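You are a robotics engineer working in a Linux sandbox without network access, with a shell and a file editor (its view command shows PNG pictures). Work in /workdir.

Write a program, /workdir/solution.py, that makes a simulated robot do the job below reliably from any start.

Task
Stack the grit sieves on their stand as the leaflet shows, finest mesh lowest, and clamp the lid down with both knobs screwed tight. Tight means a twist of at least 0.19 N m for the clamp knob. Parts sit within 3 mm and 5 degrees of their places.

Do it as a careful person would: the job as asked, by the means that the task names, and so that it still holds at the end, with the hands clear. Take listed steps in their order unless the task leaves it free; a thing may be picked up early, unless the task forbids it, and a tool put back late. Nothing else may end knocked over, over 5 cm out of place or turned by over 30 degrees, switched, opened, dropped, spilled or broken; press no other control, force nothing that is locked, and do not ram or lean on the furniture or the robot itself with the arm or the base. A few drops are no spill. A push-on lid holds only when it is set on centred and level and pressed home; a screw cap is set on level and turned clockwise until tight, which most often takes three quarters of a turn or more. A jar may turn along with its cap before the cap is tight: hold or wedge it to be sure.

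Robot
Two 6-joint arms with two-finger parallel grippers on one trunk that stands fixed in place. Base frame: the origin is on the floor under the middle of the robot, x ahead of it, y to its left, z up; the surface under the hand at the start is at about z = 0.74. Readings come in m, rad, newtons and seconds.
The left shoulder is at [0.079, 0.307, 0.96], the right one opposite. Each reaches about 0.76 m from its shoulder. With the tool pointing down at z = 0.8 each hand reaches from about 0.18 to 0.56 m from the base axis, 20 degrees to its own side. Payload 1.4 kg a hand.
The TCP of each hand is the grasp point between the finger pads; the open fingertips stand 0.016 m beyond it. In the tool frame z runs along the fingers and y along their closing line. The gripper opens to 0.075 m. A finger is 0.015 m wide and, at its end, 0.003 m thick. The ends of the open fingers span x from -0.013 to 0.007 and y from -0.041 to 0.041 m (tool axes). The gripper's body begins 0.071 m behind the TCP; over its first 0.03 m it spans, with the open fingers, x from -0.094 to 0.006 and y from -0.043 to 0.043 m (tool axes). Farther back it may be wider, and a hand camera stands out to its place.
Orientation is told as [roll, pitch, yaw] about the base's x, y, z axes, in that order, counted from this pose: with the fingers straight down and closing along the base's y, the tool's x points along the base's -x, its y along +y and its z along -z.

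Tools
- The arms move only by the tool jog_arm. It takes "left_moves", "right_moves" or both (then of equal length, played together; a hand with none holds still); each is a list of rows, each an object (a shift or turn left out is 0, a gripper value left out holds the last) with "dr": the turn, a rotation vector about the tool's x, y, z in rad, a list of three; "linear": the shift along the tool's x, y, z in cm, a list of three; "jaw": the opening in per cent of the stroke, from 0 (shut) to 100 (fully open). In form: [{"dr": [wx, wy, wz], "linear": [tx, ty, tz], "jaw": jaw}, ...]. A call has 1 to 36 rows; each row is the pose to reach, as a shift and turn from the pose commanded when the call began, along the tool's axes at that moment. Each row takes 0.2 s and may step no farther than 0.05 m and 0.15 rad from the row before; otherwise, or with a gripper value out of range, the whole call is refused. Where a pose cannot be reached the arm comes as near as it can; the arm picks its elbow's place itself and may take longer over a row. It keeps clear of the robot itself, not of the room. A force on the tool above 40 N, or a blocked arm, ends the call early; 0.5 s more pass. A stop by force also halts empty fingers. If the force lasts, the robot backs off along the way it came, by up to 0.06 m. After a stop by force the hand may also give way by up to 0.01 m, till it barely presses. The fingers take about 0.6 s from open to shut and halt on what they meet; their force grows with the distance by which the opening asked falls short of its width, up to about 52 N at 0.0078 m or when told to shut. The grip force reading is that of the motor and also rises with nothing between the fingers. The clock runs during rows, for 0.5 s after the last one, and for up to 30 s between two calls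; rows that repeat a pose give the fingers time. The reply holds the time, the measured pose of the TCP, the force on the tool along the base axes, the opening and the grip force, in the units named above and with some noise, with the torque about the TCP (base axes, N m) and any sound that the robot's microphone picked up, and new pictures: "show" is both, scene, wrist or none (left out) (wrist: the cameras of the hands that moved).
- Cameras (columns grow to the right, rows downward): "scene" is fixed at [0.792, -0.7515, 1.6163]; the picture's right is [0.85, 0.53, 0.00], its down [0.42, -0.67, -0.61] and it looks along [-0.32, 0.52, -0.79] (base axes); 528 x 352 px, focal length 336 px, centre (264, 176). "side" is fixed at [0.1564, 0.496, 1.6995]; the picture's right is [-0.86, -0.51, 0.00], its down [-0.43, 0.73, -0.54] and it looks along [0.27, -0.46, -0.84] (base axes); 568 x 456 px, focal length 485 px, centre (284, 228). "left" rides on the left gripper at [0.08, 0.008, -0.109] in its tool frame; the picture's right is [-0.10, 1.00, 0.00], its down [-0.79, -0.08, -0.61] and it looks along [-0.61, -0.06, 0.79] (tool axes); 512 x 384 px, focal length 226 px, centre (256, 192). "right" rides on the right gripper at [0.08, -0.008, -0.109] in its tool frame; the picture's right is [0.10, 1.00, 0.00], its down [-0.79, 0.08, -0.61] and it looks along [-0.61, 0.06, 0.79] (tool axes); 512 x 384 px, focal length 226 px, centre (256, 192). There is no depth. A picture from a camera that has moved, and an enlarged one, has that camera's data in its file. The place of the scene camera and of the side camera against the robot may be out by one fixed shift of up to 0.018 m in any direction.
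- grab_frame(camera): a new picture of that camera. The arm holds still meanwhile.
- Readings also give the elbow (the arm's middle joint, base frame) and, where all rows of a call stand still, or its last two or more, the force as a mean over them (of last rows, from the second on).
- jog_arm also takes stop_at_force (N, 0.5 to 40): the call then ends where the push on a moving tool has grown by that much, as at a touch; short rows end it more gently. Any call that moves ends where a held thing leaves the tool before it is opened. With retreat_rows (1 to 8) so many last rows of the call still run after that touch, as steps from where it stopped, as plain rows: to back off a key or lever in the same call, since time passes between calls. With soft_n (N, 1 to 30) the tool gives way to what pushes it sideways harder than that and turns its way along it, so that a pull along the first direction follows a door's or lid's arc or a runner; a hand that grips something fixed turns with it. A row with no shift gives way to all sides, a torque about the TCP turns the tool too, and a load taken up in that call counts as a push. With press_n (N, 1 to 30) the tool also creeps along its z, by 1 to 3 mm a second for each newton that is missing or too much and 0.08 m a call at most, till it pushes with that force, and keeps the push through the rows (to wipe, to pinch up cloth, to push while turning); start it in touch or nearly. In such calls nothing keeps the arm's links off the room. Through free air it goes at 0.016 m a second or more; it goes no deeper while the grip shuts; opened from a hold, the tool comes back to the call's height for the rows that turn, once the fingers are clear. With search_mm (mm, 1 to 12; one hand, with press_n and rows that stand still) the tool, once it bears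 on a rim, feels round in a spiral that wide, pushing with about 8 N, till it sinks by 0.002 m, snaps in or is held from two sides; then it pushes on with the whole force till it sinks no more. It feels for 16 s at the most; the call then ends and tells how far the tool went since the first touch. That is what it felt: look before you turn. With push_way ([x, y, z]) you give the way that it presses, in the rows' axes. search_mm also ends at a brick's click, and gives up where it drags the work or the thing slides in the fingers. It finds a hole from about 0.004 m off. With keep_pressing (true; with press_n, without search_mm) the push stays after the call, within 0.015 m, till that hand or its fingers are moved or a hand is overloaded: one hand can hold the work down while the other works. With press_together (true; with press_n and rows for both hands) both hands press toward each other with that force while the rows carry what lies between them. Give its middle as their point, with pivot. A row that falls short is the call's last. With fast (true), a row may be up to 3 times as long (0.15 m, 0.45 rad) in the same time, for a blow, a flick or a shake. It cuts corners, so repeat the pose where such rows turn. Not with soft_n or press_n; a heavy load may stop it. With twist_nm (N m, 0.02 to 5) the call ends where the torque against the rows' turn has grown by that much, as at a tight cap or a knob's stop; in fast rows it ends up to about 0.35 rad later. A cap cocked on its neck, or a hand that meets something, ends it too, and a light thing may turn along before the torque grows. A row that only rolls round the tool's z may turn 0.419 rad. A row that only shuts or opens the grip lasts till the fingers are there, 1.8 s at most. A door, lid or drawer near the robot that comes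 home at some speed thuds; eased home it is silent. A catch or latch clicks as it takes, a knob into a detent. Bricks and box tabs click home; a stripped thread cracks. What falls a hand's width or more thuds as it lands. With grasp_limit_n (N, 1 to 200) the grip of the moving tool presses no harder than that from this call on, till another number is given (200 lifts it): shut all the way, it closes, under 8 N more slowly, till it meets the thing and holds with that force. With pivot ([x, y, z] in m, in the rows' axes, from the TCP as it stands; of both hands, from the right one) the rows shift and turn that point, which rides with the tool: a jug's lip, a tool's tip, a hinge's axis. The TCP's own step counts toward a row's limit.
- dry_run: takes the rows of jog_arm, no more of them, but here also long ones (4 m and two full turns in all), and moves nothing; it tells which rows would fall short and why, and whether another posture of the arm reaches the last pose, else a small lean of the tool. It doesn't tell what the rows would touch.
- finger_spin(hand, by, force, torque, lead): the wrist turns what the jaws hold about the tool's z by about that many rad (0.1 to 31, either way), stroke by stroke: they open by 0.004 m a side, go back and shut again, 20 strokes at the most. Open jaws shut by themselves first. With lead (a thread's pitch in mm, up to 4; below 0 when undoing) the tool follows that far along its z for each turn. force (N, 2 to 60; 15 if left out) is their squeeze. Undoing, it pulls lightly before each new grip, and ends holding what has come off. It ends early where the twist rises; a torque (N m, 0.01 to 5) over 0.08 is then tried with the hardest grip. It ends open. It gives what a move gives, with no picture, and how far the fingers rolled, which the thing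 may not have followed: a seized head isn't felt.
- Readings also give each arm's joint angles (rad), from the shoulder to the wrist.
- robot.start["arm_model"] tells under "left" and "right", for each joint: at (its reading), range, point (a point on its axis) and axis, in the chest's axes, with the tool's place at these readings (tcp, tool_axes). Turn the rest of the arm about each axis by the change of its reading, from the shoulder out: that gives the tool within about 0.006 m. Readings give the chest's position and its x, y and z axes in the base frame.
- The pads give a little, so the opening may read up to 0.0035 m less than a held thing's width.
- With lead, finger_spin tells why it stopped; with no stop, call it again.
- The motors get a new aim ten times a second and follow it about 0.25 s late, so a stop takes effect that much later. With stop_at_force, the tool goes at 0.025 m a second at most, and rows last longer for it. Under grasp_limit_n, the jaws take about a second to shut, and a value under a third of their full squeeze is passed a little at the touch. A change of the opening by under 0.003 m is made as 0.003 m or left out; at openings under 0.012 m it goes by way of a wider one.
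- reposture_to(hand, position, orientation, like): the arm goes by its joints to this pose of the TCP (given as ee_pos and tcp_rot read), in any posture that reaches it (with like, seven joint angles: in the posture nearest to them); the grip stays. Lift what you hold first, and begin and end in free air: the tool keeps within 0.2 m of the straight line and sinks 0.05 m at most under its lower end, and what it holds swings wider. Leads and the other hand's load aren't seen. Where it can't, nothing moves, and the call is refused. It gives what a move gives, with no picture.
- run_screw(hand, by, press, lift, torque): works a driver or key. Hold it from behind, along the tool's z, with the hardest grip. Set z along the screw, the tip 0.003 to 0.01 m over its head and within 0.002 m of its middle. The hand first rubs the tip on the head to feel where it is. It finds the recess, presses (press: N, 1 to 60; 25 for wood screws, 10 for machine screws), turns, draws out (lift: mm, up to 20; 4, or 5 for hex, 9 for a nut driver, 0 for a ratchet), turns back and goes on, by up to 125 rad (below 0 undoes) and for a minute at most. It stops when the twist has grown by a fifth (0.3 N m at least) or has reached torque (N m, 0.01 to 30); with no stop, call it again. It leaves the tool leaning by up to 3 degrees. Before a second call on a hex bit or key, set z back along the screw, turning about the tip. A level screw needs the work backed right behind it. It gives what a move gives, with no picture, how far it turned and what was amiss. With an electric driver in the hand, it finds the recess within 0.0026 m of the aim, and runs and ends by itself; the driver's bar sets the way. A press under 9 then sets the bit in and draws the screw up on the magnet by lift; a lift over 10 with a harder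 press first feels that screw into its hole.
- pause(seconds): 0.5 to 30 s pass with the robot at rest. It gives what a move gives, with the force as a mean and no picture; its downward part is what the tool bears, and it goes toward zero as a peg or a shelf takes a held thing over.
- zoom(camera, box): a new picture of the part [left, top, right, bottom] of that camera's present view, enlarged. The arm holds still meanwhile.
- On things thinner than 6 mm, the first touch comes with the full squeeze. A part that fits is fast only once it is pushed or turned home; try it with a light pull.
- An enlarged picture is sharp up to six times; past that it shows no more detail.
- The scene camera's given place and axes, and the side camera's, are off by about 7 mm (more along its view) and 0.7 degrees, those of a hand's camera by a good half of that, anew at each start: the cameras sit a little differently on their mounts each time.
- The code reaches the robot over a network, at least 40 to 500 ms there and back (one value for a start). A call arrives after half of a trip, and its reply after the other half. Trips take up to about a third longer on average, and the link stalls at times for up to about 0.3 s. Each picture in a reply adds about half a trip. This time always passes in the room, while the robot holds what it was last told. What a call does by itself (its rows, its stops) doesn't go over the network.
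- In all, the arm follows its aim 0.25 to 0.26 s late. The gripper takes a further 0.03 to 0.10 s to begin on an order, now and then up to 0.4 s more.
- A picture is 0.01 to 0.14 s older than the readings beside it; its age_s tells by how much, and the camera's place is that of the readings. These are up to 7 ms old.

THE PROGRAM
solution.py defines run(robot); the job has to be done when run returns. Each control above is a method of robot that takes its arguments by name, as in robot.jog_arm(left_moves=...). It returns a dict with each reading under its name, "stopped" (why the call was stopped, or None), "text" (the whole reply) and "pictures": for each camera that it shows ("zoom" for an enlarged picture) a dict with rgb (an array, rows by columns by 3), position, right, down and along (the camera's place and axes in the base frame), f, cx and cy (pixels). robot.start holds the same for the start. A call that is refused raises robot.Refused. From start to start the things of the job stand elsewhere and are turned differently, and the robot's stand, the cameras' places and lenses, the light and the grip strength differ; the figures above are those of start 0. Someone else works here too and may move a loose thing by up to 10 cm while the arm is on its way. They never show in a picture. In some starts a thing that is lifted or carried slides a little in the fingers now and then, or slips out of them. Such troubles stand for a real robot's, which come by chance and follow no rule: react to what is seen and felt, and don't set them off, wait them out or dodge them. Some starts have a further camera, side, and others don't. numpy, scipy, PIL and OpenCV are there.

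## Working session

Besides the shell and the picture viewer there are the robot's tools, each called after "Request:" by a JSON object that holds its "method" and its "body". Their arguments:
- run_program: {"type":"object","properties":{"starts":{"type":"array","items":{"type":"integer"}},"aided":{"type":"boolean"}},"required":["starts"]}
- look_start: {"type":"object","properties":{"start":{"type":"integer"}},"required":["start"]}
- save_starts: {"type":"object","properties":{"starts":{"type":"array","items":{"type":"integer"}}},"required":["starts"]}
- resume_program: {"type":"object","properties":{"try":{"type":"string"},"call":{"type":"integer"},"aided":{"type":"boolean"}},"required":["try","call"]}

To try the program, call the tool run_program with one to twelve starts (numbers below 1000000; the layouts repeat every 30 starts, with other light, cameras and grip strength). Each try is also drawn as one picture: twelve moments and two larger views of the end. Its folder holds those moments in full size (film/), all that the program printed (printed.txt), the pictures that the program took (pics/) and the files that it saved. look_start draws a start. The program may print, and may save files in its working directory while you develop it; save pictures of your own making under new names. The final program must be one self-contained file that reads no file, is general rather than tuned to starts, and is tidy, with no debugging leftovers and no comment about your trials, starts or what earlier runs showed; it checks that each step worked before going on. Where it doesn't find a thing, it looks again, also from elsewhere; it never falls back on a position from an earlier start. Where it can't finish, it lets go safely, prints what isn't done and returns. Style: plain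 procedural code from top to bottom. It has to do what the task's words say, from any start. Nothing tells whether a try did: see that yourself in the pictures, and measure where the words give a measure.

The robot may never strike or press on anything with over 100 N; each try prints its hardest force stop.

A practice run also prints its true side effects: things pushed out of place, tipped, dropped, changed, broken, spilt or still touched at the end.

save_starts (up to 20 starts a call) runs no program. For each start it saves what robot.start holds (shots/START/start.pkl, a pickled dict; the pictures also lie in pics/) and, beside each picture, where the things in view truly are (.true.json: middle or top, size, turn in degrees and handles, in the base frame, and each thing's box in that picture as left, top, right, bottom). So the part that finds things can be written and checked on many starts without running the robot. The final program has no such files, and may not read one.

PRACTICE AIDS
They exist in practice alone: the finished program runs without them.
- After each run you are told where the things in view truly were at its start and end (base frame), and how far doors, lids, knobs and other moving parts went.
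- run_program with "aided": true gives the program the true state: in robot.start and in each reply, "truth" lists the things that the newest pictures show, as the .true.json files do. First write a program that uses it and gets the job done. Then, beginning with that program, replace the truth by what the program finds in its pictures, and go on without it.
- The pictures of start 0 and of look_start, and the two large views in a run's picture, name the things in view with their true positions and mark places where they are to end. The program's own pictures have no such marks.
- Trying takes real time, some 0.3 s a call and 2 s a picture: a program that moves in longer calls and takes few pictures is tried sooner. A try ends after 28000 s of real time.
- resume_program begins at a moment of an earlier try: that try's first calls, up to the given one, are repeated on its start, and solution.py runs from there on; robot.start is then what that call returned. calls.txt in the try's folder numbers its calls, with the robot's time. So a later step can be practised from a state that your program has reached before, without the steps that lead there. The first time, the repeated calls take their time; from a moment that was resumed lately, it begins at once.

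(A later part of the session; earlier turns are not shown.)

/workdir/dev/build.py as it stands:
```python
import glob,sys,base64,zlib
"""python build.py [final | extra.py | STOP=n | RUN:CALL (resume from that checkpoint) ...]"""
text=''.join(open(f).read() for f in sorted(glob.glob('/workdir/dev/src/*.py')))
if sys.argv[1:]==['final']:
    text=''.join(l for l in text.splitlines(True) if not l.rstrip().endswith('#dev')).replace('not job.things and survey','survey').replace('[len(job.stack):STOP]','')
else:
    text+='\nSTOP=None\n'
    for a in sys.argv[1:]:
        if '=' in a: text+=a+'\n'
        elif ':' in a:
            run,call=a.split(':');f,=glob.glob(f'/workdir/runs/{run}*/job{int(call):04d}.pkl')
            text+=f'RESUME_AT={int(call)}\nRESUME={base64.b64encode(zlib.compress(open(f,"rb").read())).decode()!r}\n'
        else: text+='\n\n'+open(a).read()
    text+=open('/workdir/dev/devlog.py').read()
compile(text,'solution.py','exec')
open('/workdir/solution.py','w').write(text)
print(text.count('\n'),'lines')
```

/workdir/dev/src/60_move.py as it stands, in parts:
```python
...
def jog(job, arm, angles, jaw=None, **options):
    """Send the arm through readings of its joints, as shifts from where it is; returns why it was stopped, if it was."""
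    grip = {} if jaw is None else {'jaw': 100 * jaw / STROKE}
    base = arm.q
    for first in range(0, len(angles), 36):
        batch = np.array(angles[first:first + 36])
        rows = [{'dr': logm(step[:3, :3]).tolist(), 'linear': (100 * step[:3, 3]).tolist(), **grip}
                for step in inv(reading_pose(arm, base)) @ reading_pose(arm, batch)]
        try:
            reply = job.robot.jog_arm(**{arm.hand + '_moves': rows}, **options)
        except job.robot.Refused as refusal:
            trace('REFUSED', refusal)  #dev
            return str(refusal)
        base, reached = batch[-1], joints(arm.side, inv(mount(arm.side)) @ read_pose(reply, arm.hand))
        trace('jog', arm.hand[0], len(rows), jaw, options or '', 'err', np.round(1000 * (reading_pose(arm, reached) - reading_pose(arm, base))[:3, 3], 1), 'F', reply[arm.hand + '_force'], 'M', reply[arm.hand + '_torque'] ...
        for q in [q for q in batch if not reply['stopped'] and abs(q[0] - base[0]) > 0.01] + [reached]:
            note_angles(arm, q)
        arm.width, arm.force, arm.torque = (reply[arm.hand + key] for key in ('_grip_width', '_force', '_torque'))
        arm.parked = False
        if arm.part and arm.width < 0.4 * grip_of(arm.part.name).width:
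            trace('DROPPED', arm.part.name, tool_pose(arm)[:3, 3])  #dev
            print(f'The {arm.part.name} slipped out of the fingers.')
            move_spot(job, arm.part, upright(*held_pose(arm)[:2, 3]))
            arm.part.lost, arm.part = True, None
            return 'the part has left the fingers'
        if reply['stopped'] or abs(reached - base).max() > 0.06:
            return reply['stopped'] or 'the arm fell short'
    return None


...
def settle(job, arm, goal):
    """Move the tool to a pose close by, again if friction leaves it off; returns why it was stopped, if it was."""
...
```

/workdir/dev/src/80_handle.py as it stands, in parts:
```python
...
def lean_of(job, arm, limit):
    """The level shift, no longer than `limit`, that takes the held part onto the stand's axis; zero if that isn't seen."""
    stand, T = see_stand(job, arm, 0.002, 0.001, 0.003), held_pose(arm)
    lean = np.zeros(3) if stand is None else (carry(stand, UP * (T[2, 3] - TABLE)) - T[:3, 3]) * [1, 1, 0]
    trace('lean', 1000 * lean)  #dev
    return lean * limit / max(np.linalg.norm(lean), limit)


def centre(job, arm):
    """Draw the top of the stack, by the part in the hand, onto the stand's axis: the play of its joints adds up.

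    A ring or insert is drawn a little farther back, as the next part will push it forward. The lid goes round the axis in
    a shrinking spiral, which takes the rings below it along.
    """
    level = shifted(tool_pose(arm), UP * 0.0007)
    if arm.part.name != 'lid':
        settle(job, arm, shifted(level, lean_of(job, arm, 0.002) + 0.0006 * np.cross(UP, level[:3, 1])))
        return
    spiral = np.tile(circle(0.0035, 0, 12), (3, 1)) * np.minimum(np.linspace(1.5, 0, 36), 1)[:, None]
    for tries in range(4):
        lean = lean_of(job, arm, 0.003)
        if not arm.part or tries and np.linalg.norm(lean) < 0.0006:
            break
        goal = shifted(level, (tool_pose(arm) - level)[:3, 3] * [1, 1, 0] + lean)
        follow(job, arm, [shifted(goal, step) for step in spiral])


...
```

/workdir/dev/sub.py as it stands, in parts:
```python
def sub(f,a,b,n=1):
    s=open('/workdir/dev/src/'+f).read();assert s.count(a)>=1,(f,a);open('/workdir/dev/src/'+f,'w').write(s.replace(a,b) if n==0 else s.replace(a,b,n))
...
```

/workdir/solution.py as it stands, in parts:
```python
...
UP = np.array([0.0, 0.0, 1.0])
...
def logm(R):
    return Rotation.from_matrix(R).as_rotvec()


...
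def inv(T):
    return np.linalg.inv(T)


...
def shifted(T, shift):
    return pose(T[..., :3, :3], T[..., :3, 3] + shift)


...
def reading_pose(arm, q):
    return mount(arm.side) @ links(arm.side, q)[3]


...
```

```bash
cd /workdir/dev && cp -r src src_bak11 && cat > /tmp/e.py <<'EOF'
from sub import *
sub('src/60_move.py', """        if reply['stopped'] or abs(reached - base).max() > 0.06:
""", """        miss = inv(reading_pose(arm, base)) @ reading_pose(arm, reached)
        if reply['stopped'] or np.linalg.norm(miss[:3, 3]) > 0.02 or np.linalg.norm(logm(miss[:3, :3])) > 0.08:
""")
sub('src/80_handle.py', """    A ring or insert is drawn a little farther back, as the next part will push it forward. The lid goes round the axis in
    a shrinking spiral, which takes the rings below it along.
""", """    A ring is drawn a little farther back, as the next ring will push it forward. The lid goes round the axis in a shrinking
    spiral, which takes the rings below it along.
""")
sub('src/80_handle.py', """        settle(job, arm, shifted(level, lean_of(job, arm, 0.002) + 0.0006 * np.cross(UP, level[:3, 1])))
""", """        back = 0.0006 * ('insert' not in arm.part.name) * np.cross(UP, level[:3, 1])
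        settle(job, arm, shifted(level, lean_of(job, arm, 0.002) + back))
""")
EOF
cat sub.py; PYTHONPATH=. python /tmp/e.py; python build.py final && python lint.py; wc -l ../solution.py; cat src/90_tighten.py src/95_run.py
```

```text
def sub(f,a,b,n=1):
    s=open('/workdir/dev/src/'+f).read();assert s.count(a)>=1,(f,a);open('/workdir/dev/src/'+f,'w').write(s.replace(a,b) if n==0 else s.replace(a,b,n))
def cut(f,a,b,new):
    s=open('/workdir/dev/src/'+f).read();i=s.index(a);j=s.index(b,i+1) if b else len(s);open('/workdir/dev/src/'+f,'w').write(s[:i]+new+s[j:])
1719 lines
unused top set()
jog undefined {'refusal'}
run undefined {'error'}
longest [(132, 1140), (133, 484), (134, 482), (134, 1227), (134, 1254), (135, 1434), (135, 1604), (136, 1207)]
[]
1719 ../solution.py


# ---------------------------------------------------------------- tightening the knobs

KNOB_SEAT, THREAD, LEAD = 0.233, 0.0075, 0.00125
# The twist aimed at lies well over the 0.19 N m that count as tight, and under what turns the stand on the table.
TIGHT = 0.32


def best_swing(job, knob):
    """The arm, its hold on the knob, and the two headings between which it turns the knob with the most ease."""
    T, holds, swings = upright(*knob.T[:2, 3], TABLE + KNOB_SEAT), holds_for('knob'), []
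    for arm in job.arms:
        for hold, ease in zip(holds, rate(job, arm, knob, T, holds)[0]):
            for count in range(4, 13):
                worst = np.min([np.roll(ease, -k) for k in range(count + 1)], 0)
                swings.append(Record(arm=arm, hold=hold, low=HEADINGS[worst.argmax()], high=HEADINGS[worst.argmax()] + HEADINGS[count],
                                     merit=min(worst.max(), 0.35) + 0.04 * count - 0.7 * np.arccos(-hold[2, 2])))
    return max(swings, key=lambda swing: swing.merit)


def tool_on(swing, place, heading):
    return upright(*place, heading) @ swing.hold


def heading_in(swing):
    middle = (swing.low + swing.high) / 2
    return middle + yaw_of(upright(0, 0, 0, -middle) @ tool_pose(swing.arm) @ inv(swing.hold))


def swing_to(job, swing, place, end, step, **options):
    """Take the hand round the knob's axis to the heading `end`; returns why it was stopped, if it was."""
    start = heading_in(swing)
    headings = np.r_[np.linspace(start, end, int(abs(end - start) / step) + 2)[1:], end, end]
    return follow(job, swing.arm, tool_on(swing, place, headings), **options)


def twist_of(swing):
    """The torque against a clockwise turn, about the knob's axis."""
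    return (swing.arm.torque + np.cross(tool_pose(swing.arm)[:3, :3] @ -PAD, swing.arm.force))[2]


def wind(job, swing, place):
    """Turn the knob clockwise stroke by stroke, in small steps once it bears; returns whether the twist says it is tight."""
    arm, grip = swing.arm, GRIPS['knob']
    bears, idle = False, [0.0]
    turns = 0.0  #dev
    for _ in range(int(9 * 2 * np.pi / (swing.high - swing.low))):
        set_jaw(job, arm, 0)
        if abs(arm.width - grip.width) > 0.004:
            return False
        start, twists = heading_in(swing), [0.0]
        if not bears:
            stopped = swing_to(job, swing, place, swing.low, 0.1 if place[2] > TABLE + KNOB_SEAT + 0.002 else 0.06, twist_nm=0.25)
            idle.append(twist_of(swing))
            twists.append(TIGHT if stopped else idle[-1] - np.median(idle))
        for _ in range(int((start - swing.low) / 0.035) * bears):
            tool = tool_pose(arm)
            jog(job, arm, [motor_angles(arm, nudged(tool, np.r_[0, 0, 0, -0.035 * UP], carry(tool, PAD)))] * 3)
            twists.append(twist_of(swing) - max(np.median(idle), 0))
            trace('twist', twists[-1], 'F', arm.force, 'at', np.degrees(heading_in(swing) - start))  #dev
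            if np.mean(twists[-2:]) > TIGHT and min(twists[-2:]) > 0.85 * TIGHT:
                trace('TIGHT', 'turns', turns, 'idle', np.median(idle), twists[-2:], arm.force)  #dev
                print(f'A knob bears a twist of {twists[-1]:.2f} N m.')
                return True
        bears, turn = twists[-1] > 0.15, (start - heading_in(swing)) / (2 * np.pi)
        turns += turn  #dev
        trace('stroke', turns, 'twist', twists[-1], 'F', arm.force, 'off', 1000 * ((tool_pose(arm) @ inv(swing.hold))[:3, 3] - place))  #dev
        place = np.r_[place[:2], max(place[2] - LEAD * turn, TABLE + KNOB_SEAT)]
        jog(job, arm, [arm.q] * 3, grip.opening)
        if swing_to(job, swing, place, swing.high, 0.14):
            return False
    return False


def tighten(job, knob):
    """Screw a knob that rests on its stud down onto the bar; returns whether it is felt to be tight and seen to be down."""
    opening = GRIPS['knob'].opening
    for _ in range(3):
        checkpoint(job)  #dev
        swing = best_swing(job, knob)
        arm, middle = swing.arm, (swing.low + swing.high) / 2
        trace('plan', 'tighten', arm.hand, 'stops 0 merit', swing.merit, 'pitch', np.degrees(np.arccos(-swing.hold[2, 2])), 'range', np.degrees(swing.high - swing.low))  #dev
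        if swing.merit == -np.inf or not travel(job, arm, tool_on(swing, knob.T[:3, 3] + UP * 0.026, middle), opening):
            return False
        for height in (0.018, 0):
            fit = sight(job, look(job, arm, outline_of(knob, knob.T)), knob, knob.T, 0.003, 0.003, 0.02)
            if not fit:
                return False
            move_spot(job, knob, upright(*fit.world[:3, 3]))
            straight(job, arm, tool_on(swing, knob.T[:3, 3] + UP * height, middle), stop_at_force=12)
        tight = not swing_to(job, swing, knob.T[:3, 3], swing.high, 0.14) and wind(job, swing, knob.T[:3, 3])
        set_jaw(job, arm, opening)
        back_off(job, arm, 0.026)
        seat = upright(*knob.T[:2, 3], TABLE + KNOB_SEAT)
        fit = sight(job, look(job, arm, outline_of(knob, seat)), knob, seat, 0.003, 0.003, 0.02)
        if fit:
            move_spot(job, knob, upright(*fit.world[:3, 3]))
            if tight and knob.T[2, 3] < seat[2, 3] + 0.003:
                return True
    return False


# ---------------------------------------------------------------- the job

# Each step: the part, its place along the stand, and the height of its foot above the table.
STEPS = [('pan', 0, BASE)] + [step for level, colour in enumerate(('red', 'yellow', 'green', 'blue')) for step in (
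    ('frame', 0, 0.042 + 0.028 * level), (colour + ' insert', 0, 0.05 + 0.028 * level))] + [
    ('collar', 0, 0.154), ('lid', 0, 0.19), ('bar', 0, SHOULDER)] + [('knob', x, KNOB_SEAT + THREAD) for x in (-POST, POST)]


def assemble(job):
    """Do the steps in order; returns what could not be done, or None."""
    missing = not job.things and survey(job)
    if missing:
        return 'could not find: ' + ', '.join(missing)
    for name, x, z in STEPS[len(job.stack):STOP]:
        thing = min((t for t in job.things if t.name == name and not t.seated),
                    key=lambda t: np.linalg.norm((t.T - job.stand.T)[:2, 3]))
        rings = [t for t in job.stack if 'insert' not in t.name]
        if not bring(job, thing, job.stand if name in ('pan', 'bar', 'knob') else rings[-1], x, z):
            return 'could not seat the ' + name
        job.stack.append(thing)
    loose = [knob for knob in job.stack if knob.name == 'knob' and not tighten(job, knob)]
    return f'{len(loose)} of the knobs could not be tightened' if loose else None


def run(robot):
    job = Record(robot=robot, arms=[new_arm(robot.start, 'left', -1.0), new_arm(robot.start, 'right', 1.0)],
                 things=[], stack=[], sightings=[], sides=[])
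    job = restored(job)  #dev
    try:
        trouble = assemble(job)
    except (robot.Refused, ArithmeticError, ValueError) as error:
        trace(traceback.format_exc())  #dev
        trouble = f'stopped by an error ({error})'
    checkpoint(job)  #dev
    for arm in job.arms:
        let_go(job, arm)
        park(job, arm)
    to_do = ['seat the ' + name for name, _, _ in STEPS[len(job.stack):]] + ['tighten the knobs']
    print(f'Not done, {trouble}. Left to do: {", ".join(to_do)}.' if trouble else 'The sieves are stacked and clamped.')Traceback (most recent call last):
  File "/tmp/e.py", line 2, in <module>
    sub('src/60_move.py', """        if reply['stopped'] or abs(reached - base).max() > 0.06:
    ~~~^^^^^^^^^^^^^^^^^^^^^^^^^^^^^^^^^^^^^^^^^^^^^^^^^^^^^^^^^^^^^^^^^^^^^^^^^^^^^^^^^^^^^^
    """, """        miss = inv(reading_pose(arm, base)) @ reading_pose(arm, reached)
    ^^^^^^^^^^^^^^^^^^^^^^^^^^^^^^^^^^^^^^^^^^^^^^^^^^^^^^^^^^^^^^^^^^^^^^^^^^^^^^^^
            if reply['stopped'] or np.linalg.norm(miss[:3, 3]) > 0.02 or np.linalg.norm(logm(miss[:3, :3])) > 0.08:
            ^^^^^^^^^^^^^^^^^^^^^^^^^^^^^^^^^^^^^^^^^^^^^^^^^^^^^^^^^^^^^^^^^^^^^^^^^^^^^^^^^^^^^^^^^^^^^^^^^^^^^^^
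    """)
    ^^^^
  File "/workdir/dev/sub.py", line 2, in sub
    s=open('/workdir/dev/src/'+f).read();assert s.count(a)>=1,(f,a);open('/workdir/dev/src/'+f,'w').write(s.replace(a,b) if n==0 else s.replace(a,b,n))
      ~~~~^^^^^^^^^^^^^^^^^^^^^^^
FileNotFoundError: [Errno 2] No such file or directory: '/workdir/dev/src/src/60_move.py'
```

```bash
cd /workdir/dev && sed -i "s#'src/#'#" /tmp/e.py && PYTHONPATH=. python /tmp/e.py; python build.py final && python lint.py; diff src_bak11/60_move.py src/60_move.py; diff src_bak11/80_handle.py src/80_handle.py; cp ../solution.py final_v4.py; sed -n 1,330p ../solution.py
```

```text
1721 lines
unused top set()
jog undefined {'refusal'}
run undefined {'error'}
longest [(132, 1141), (133, 484), (134, 482), (134, 1228), (134, 1255), (135, 1435), (135, 1606), (136, 1208)]
[]
30c30,31
<         if reply['stopped'] or abs(reached - base).max() > 0.06:
---
>         miss = inv(reading_pose(arm, base)) @ reading_pose(arm, reached)
>         if reply['stopped'] or np.linalg.norm(miss[:3, 3]) > 0.02 or np.linalg.norm(logm(miss[:3, :3])) > 0.08:
170,171c170,171
<     A ring or insert is drawn a little farther back, as the next part will push it forward. The lid goes round the axis in
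<     a shrinking spiral, which takes the rings below it along.
---
>     A ring is drawn a little farther back, as the next ring will push it forward. The lid goes round the axis in a shrinking
>     spiral, which takes the rings below it along.
175c175,176
<         settle(job, arm, shifted(level, lean_of(job, arm, 0.002) + 0.0006 * np.cross(UP, level[:3, 1])))
---
>         back = 0.0006 * ('insert' not in arm.part.name) * np.cross(UP, level[:3, 1])
>         settle(job, arm, shifted(level, lean_of(job, arm, 0.002) + back))
"""Stack the grit sieves on their stand, finest mesh lowest, and clamp the lid down with the bar and both knobs.

The hand cameras survey the table; fitting the parts' shapes to the pictures gives a map and the arms' own errors.
Each part is looked at again before it is taken, lined up with its seat by sight, lowered, and checked once let go.
The knobs are then turned stroke by stroke until the twist says that they are tight.

Lengths are in m and angles in rad unless told otherwise; a pose is a 4 x 4 matrix.
"""
from itertools import product
from types import SimpleNamespace as Record

import cv2
import numpy as np
from scipy import ndimage
from scipy.linalg import block_diag
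from scipy.spatial.transform import Rotation

TABLE = 0.74
UP = np.array([0.0, 0.0, 1.0])


# ---------------------------------------------------------------- poses

def rot(axis, angle):
    """Rotation matrices about a coordinate axis, for one angle or an array of them."""
    R = np.zeros(np.shape(angle) + (3, 3))
    i, j = (axis + 1) % 3, (axis + 2) % 3
    R[..., axis, axis] = 1
    R[..., i, i] = R[..., j, j] = np.cos(angle)
    R[..., j, i] = np.sin(angle)
    R[..., i, j] = -R[..., j, i]
    return R


def expm(v):
    return Rotation.from_rotvec(v).as_matrix()


def logm(R):
    return Rotation.from_matrix(R).as_rotvec()


def pose(R, p):
    T = np.zeros(np.broadcast_shapes(np.shape(R)[:-2], np.shape(p)[:-1]) + (4, 4))
    T[..., :3, :3], T[..., :3, 3], T[..., 3, 3] = R, p, 1
    return T


def inv(T):
    return np.linalg.inv(T)


def carry(T, points):
    return points @ T[:3, :3].T + T[:3, 3]


def shifted(T, shift):
    return pose(T[..., :3, :3], T[..., :3, 3] + shift)


def nudged(T, step, pivot):
    """T turned by step[3:] about the pivot and shifted by step[:3]."""
    turn = expm(step[3:])
    return pose(turn @ T[:3, :3], pivot + turn @ (T[:3, 3] - pivot) + step[:3])


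def upright(x, y, z=TABLE, yaw=0.0):
    return pose(rot(2, yaw), [x, y, z])


def yaw_of(T):
    return np.arctan2(T[1, 0], T[0, 0])


def tilt_of(T):
    return np.arccos(np.clip(T[2, 2], -1, 1))


# ---------------------------------------------------------------- the arms

DOWN = np.diag([-1.0, 1.0, -1.0])
Q_LOW = np.array([-2.0, -1.535, 0.035, -1.535, 0.035, -2.059])
Q_HIGH = np.array([2.0, 2.059, 3.054, 1.535, 3.106, 2.059])
UPPER, FORE, FORE_BEND, WRIST = 0.264, np.hypot(0.06, 0.245), np.arctan2(0.06, 0.245), 0.074
TCP_OFFSET = np.array([0.044, 0.0, 0.1663])
SAG = np.array([0.0058, 0.0045, 0.007])
PLAY, STROKE = 0.0026, 0.075
# An arm's errors: six joint offsets, shift and turn of its mount, shift and turn of its camera.
USUAL_ERROR = -0.014 * np.eye(18)[10]
ERROR_SD = np.array([0.01] * 3 + [0.03] * 3 + [0.004] * 3 + [0.005, 0.006, 0.002] + [0.0005] * 3 + [0.006] * 3)


def tool_rotation(yaw, pitch):
    """Fingers closing level, leaning by `pitch` from straight down toward the heading `yaw`."""
    return rot(2, yaw) @ rot(1, -np.asarray(pitch)) @ DOWN


def links(side, q):
    """Frames of the upper arm, forearm, wrist and tool on the arm's mount, for one set of joint angles or many."""
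    R1 = rot(2, side * q[..., 0])
    R2 = R1 @ rot(1, q[..., 1])
    R3 = R2 @ rot(1, q[..., 2])
    R4 = R3 @ rot(1, q[..., 3])
    R6 = R4 @ rot(0, side * (q[..., 4] - np.pi / 2)) @ rot(2, side * q[..., 5])
    shoulder = 0.02 * R1[..., 0]
    elbow = shoulder + UPPER * R2[..., 2]
    wrist = elbow + R3 @ [-0.06, 0, 0.245]
    return pose(R2, shoulder), pose(R3, elbow), pose(R4, wrist), pose(R6, wrist + WRIST * R4[..., 2] + R6 @ TCP_OFFSET)


def joints(side, T):
    """Elbow-up joint angles for tool poses on the arm's mount."""
    R = T[..., :3, :3]
    hub = T[..., :3, 3] - R @ TCP_OFFSET
    heading = np.arctan2(hub[..., 1], hub[..., 0])
    M = rot(2, -heading) @ R
    swing = -np.arcsin(np.clip(M[..., 1, 2], -1, 1))
    pitch = np.arctan2(M[..., 0, 2], M[..., 2, 2]) % (2 * np.pi)
    roll = np.arctan2(M[..., 1, 0], M[..., 1, 1])
    r = np.hypot(hub[..., 0], hub[..., 1]) - 0.02 - WRIST * np.sin(pitch)
    z = hub[..., 2] - WRIST * np.cos(pitch)
    bend = np.arccos(np.clip((r * r + z * z - UPPER ** 2 - FORE ** 2) / (2 * UPPER * FORE), -1, 1))
    lift = np.arctan2(r, z) - np.arctan2(FORE * np.sin(bend), UPPER + FORE * np.cos(bend))
    bend = bend + FORE_BEND
    return np.stack([side * heading, lift, bend, pitch - lift - bend, side * swing + np.pi / 2, side * roll], -1)


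def joint_room(q):
    """How far joint angles are from the nearest limit or a stretched elbow; below 0 is out of reach."""
    return np.minimum(np.minimum(q - Q_LOW, Q_HIGH - q).min(-1), (q[..., 2] - FORE_BEND - 0.2) / 2)


def mount(side, error=np.zeros(18)):
    return pose(expm(error[9:12]), error[6:9] + [0.06, -0.3 * side, 0.96])


def give(q, error, play):
    """How far the links stand from what their motors read."""
    offset = np.zeros(q.shape) + error[:6]
    offset[..., 0] += play
    offset[..., 1:4] += SAG * np.sin(np.cumsum(q[..., 1:4], -1))
    return offset


def true_links(arm, q):
    return [mount(arm.side, arm.error) @ T for T in links(arm.side, q + give(q, arm.error, arm.play))]


def tool_pose(arm):
    return true_links(arm, arm.q)[3]


def held_pose(arm):
    return tool_pose(arm) @ inv(arm.hold)


def camera_poses(arm, q, play, error):
    tool = mount(arm.side, error) @ links(arm.side, q + give(q, error, play))[3]
    return tool @ pose(expm(error[15:]), error[12:15]) @ arm.eye


def motor_angles(arm, T):
    """The joint readings that bring the true tool to the poses T."""
    q = joints(arm.side, inv(mount(arm.side, arm.error)) @ T)
    return q - give(q, arm.error, arm.play)


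def read_pose(reply, hand):
    return pose(Rotation.from_euler('xyz', reply[hand + '_tcp_rot']).as_matrix() @ DOWN, reply[hand + '_ee_pos'])


def picture_pose(picture):
    return pose(Rotation.from_matrix(np.array([picture['right'], picture['down'], picture['along']]).T).as_matrix(),
                picture['position'])


def new_arm(start, hand, side):
    """`lens` is the hand camera as it is given, `eye` its measured pose on the tool, `hold` the tool's pose on a held part."""
    tool, picture = read_pose(start, hand), start['pictures'][hand]
    lens = Record(T=inv(tool) @ picture_pose(picture), f=picture['f'], centre=np.array([picture['cx'], picture['cy']]),
                  size=2 * np.array([picture['cx'], picture['cy']]))
    return Record(hand=hand, side=side, q=joints(side, inv(mount(side)) @ tool), error=USUAL_ERROR, play=0.0,
                  lens=lens, eye=lens.T, width=STROKE, parked=False, part=None, hold=None)


def reading_pose(arm, q):
    return mount(arm.side) @ links(arm.side, q)[3]


def note_angles(arm, q):
    arm.play, arm.q = np.clip(arm.play - (q[0] - arm.q[0]), -PLAY, PLAY), q


# ---------------------------------------------------------------- the shapes of things

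def turned(*profile, at=0.0):
    """A solid of revolution from its closed (radius, height) profile in mm, outer side going up."""
    return Record(at=np.array([at, 0.0, 0.0]), profile=np.array(profile, float) / 1000)


def polyline(*points):
    return list(zip(np.array(points[:-1]) / 1000, np.array(points[1:]) / 1000))


def circle(radius, z, count=40):
    a = (np.arange(count) + 0.5) * 2 * np.pi / count
    return np.c_[radius * np.cos(a), radius * np.sin(a), np.full(count, z)]


def new_shape(height, radius, solids=(), lines=(), box=None, skin=None, middle=None):
    """`lines` are straight edges, `box` hides what is behind it, and at `skin` the colour is read."""
    return Record(height=height, radius=radius, solids=solids, lines=lines, box=box, skin=skin, round=not lines,
                  middle=UP * (0.8 * height if middle is None else middle))


def slab(x, y, top, corners=False):
    edges = [line for z in (0, top) for line in polyline((x, y, z), (-x, y, z), (-x, -y, z), (x, -y, z), (x, y, z))]
    edges += [polyline((u, v, 0), (u, v, top))[0] for u in (-x, x) for v in (-y, y) if corners]
    return {'lines': edges, 'box': np.array([[-x, -y, 0], [x, y, top]]) / 1000}


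POST, SHOULDER, STUD_TOP, BASE, SPIGOT = 0.078, 0.221, 0.246, 0.016, 0.008
FOOT = (37.5, 0), (38.4, 1.2), (38.4, 8), (42, 8)
PEG = turned((0, 2), (7, 2), (7, 23), (6, 24), (0, 24))
SHAPES = {
    'pan': new_shape(0.034, 0.042, [turned((0, 0), (41, 0), (42, 1), (42, 34), (40.2, 34), (39.2, 33), (39.2, 4), (0, 4))],
                     skin=circle(0.0391, 0.022)),
    'frame': new_shape(0.036, 0.042, [turned(*FOOT, (42, 36), (40.2, 36), (39.2, 35), (39.2, 8), (33, 8), (33, 7.5),
                                             (35.5, 7.5), (35.5, 0))], skin=circle(0.0391, 0.024)),
    'collar': new_shape(0.044, 0.042, [turned(*FOOT, (42, 44), (40.2, 44), (39.2, 43), (39.2, 8.2), (35.3, 8.2), (35.3, 0))],
                        skin=circle(0.0391, 0.03)),
    'insert': new_shape(0.024, 0.0385, [turned((38.5, 0), (38.5, 12.5), (35, 12.5), (35, 0)), PEG],
                        skin=np.vstack([circle(0.0386, 0.006), circle(0.0349, 0.007), circle(0.0071, 0.015, 16)]), middle=0.014),
    'peg': new_shape(0.024, 0.007, [PEG]),
    'lid': new_shape(0.03, 0.042, [turned((0, 0), *FOOT, (42, 10.5), (41, 11.5), (13, 11.5), (13, 29), (12, 30), (0, 30))],
                     skin=circle(0.007, 0.03), middle=0.015),
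    'knob': new_shape(0.015, 0.013, [turned((8, 0), (8, 5), (12.8, 5), (12.8, 15), (4.2, 15), (4.2, 0))],
                      skin=circle(0.0085, 0.015)),
    'bar': new_shape(0.012, 0.095, [turned((r, z), (0, z), at=x) for x in (-POST, POST) for r, z in ((6, 0), (4.8, 12))],
                     **slab(95, 11.85, 12, corners=True), skin=circle(0.006, 0.012) * [10, 1, 1]),
    'stand': new_shape(STUD_TOP, 0.1, [turned((48, 16), (48, 23), (44.6, 23), (42.6, 21), (42.6, 16))]
                       + [turned((0, 16), (7.5, 16), (7.5, 221), (4, 221), (4, 244), (2.8, 246), (0, 246), at=x)
                          for x in (-POST, POST)], **slab(100, 60, 16), skin=circle(0.054, BASE), middle=0.05),
    'point': new_shape(0.0, 0.0),
    'leaflet': new_shape(0.265, 0.21, middle=0.03,
                         lines=polyline((0, 210, 265), (-96, 210, 0), (-96, -210, 0), (0, -210, 265)))}
OPEN_FINGERS = new_shape(0.016, 0.04, middle=0.0, lines=[
    line for s in (-1, 1) for line in polyline(
        (-28.3, 37.5 * s, -10), (-7.7, 37.5 * s, 16), (4.2, 37.5 * s, 16), (4.8, 40.1 * s, 16), (5.2, 44.7 * s, -11.9),
        (5.1, 55 * s, -36.4))])


# ---------------------------------------------------------------- fitting a shape to a picture

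def blocked(shape, points, eye):
    """Which of the points the shape hides from the eye (all in the shape's frame)."""
    ray = eye - points
    ray /= np.linalg.norm(ray, axis=1)[:, None]
    hit = np.zeros(len(points), bool)
    with np.errstate(all='ignore'):
        for solid in shape.solids:
            p = points - solid.at
            a, b, c = (ray[:, :2] ** 2).sum(1), (p[:, :2] * ray[:, :2]).sum(1), (p[:, :2] ** 2).sum(1)
            for (r0, z0), (r1, z1) in zip(solid.profile, np.roll(solid.profile, -1, 0)):
                if z0 == z1:
                    t = (z0 - p[:, 2]) / ray[:, 2]
                    r = np.sqrt(a * t * t + 2 * b * t + c)
                    hit |= (t > 4e-4) & (r > min(r0, r1)) & (r < max(r0, r1))
                elif r0 or r1:
                    k = (r1 - r0) / (z1 - z0)
                    m, n = r0 + k * (p[:, 2] - z0), k * ray[:, 2]
                    qa, qb, qc = a - n * n, b - m * n, c - m * m
                    root = np.sqrt(qb * qb - qa * qc)
                    for t in ((-qb - root) / qa, (-qb + root) / qa):
                        z = p[:, 2] + t * ray[:, 2]
                        hit |= (t > 4e-4) & (z > min(z0, z1)) & (z < max(z0, z1))
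        if shape.box is not None:
            t = (shape.box[:, None] - points) / ray
            hit |= t.max(0).min(1) > np.maximum(t.min(0).max(1), 0) + 4e-4
    return hit


def outline(shape, eye, spacing):
    """Points and directions of the edges of a shape that are seen from the eye; short edges get extra points."""
    points, ways, lines = [], [], list(shape.lines)
    for solid in shape.solids:
        e = eye - solid.at
        for (r, z), (r1, z1) in zip(solid.profile, np.roll(solid.profile, -1, 0)):
            if r > 0:
                ring = circle(r, z, max(24, int(2 * np.pi * r / spacing)))
                points.append(solid.at + ring)
                ways.append(np.cross(UP, ring) / r)
            if r == r1 and z1 > z and 0 < r < np.hypot(*e[:2]):
                for a in np.arctan2(e[1], e[0]) + np.array([-1, 1]) * np.arccos(r / np.hypot(*e[:2])):
                    foot = solid.at + [r * np.cos(a), r * np.sin(a), z]
                    lines.append((foot, foot + UP * (z1 - z)))
    for a, b in lines:
        length = np.linalg.norm(b - a)
        count = max(2, int(min(length, np.sqrt(0.03 * length)) / spacing))
        points.append(a + np.outer((np.arange(count) + 0.5) / count, b - a))
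        ways.append(np.tile((b - a) / length, (count, 1)))
    points, ways = np.vstack(points), np.vstack(ways)
    seen = ~blocked(shape, points, eye)
    return points[seen], ways[seen]


def pixels(view, points):
    """Picture coordinates of points given in the camera's frame."""
    return points[..., :2] / np.maximum(points[..., 2:], 1e-3) * view.f + view.centre


def sample(image, uv):
    uv = uv.astype(np.float32)
    return cv2.remap(image, uv[..., 0], uv[..., 1], cv2.INTER_LINEAR, borderMode=cv2.BORDER_CONSTANT)


def gradients(rgb):
    """Colour gradients against the local brightness."""
    smooth = cv2.GaussianBlur(rgb, (0, 0), 0.7)
    level = cv2.GaussianBlur(smooth, (0, 0), 8) + 25
    return [cv2.Scharr(smooth, cv2.CV_32F, i, 1 - i) / 32 / level for i in (1, 0)]


def edge_field(gx, gy, grain):
    """Thin edges as vectors of twice their angle, so that dark-to-light equals light-to-dark."""
    xx, yy, xy = (gx * gx).sum(2), (gy * gy).sum(2), (gx * gy).sum(2)
    size, angle = xx + yy, 0.5 * np.arctan2(2 * xy, xx - yy)
    grid = np.dstack(np.meshgrid(np.arange(gx.shape[1]), np.arange(gx.shape[0])))
    step = np.dstack([np.cos(angle), np.sin(angle)])
    crest = (size >= sample(size, grid + step)) & (size >= sample(size, grid - step))
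```

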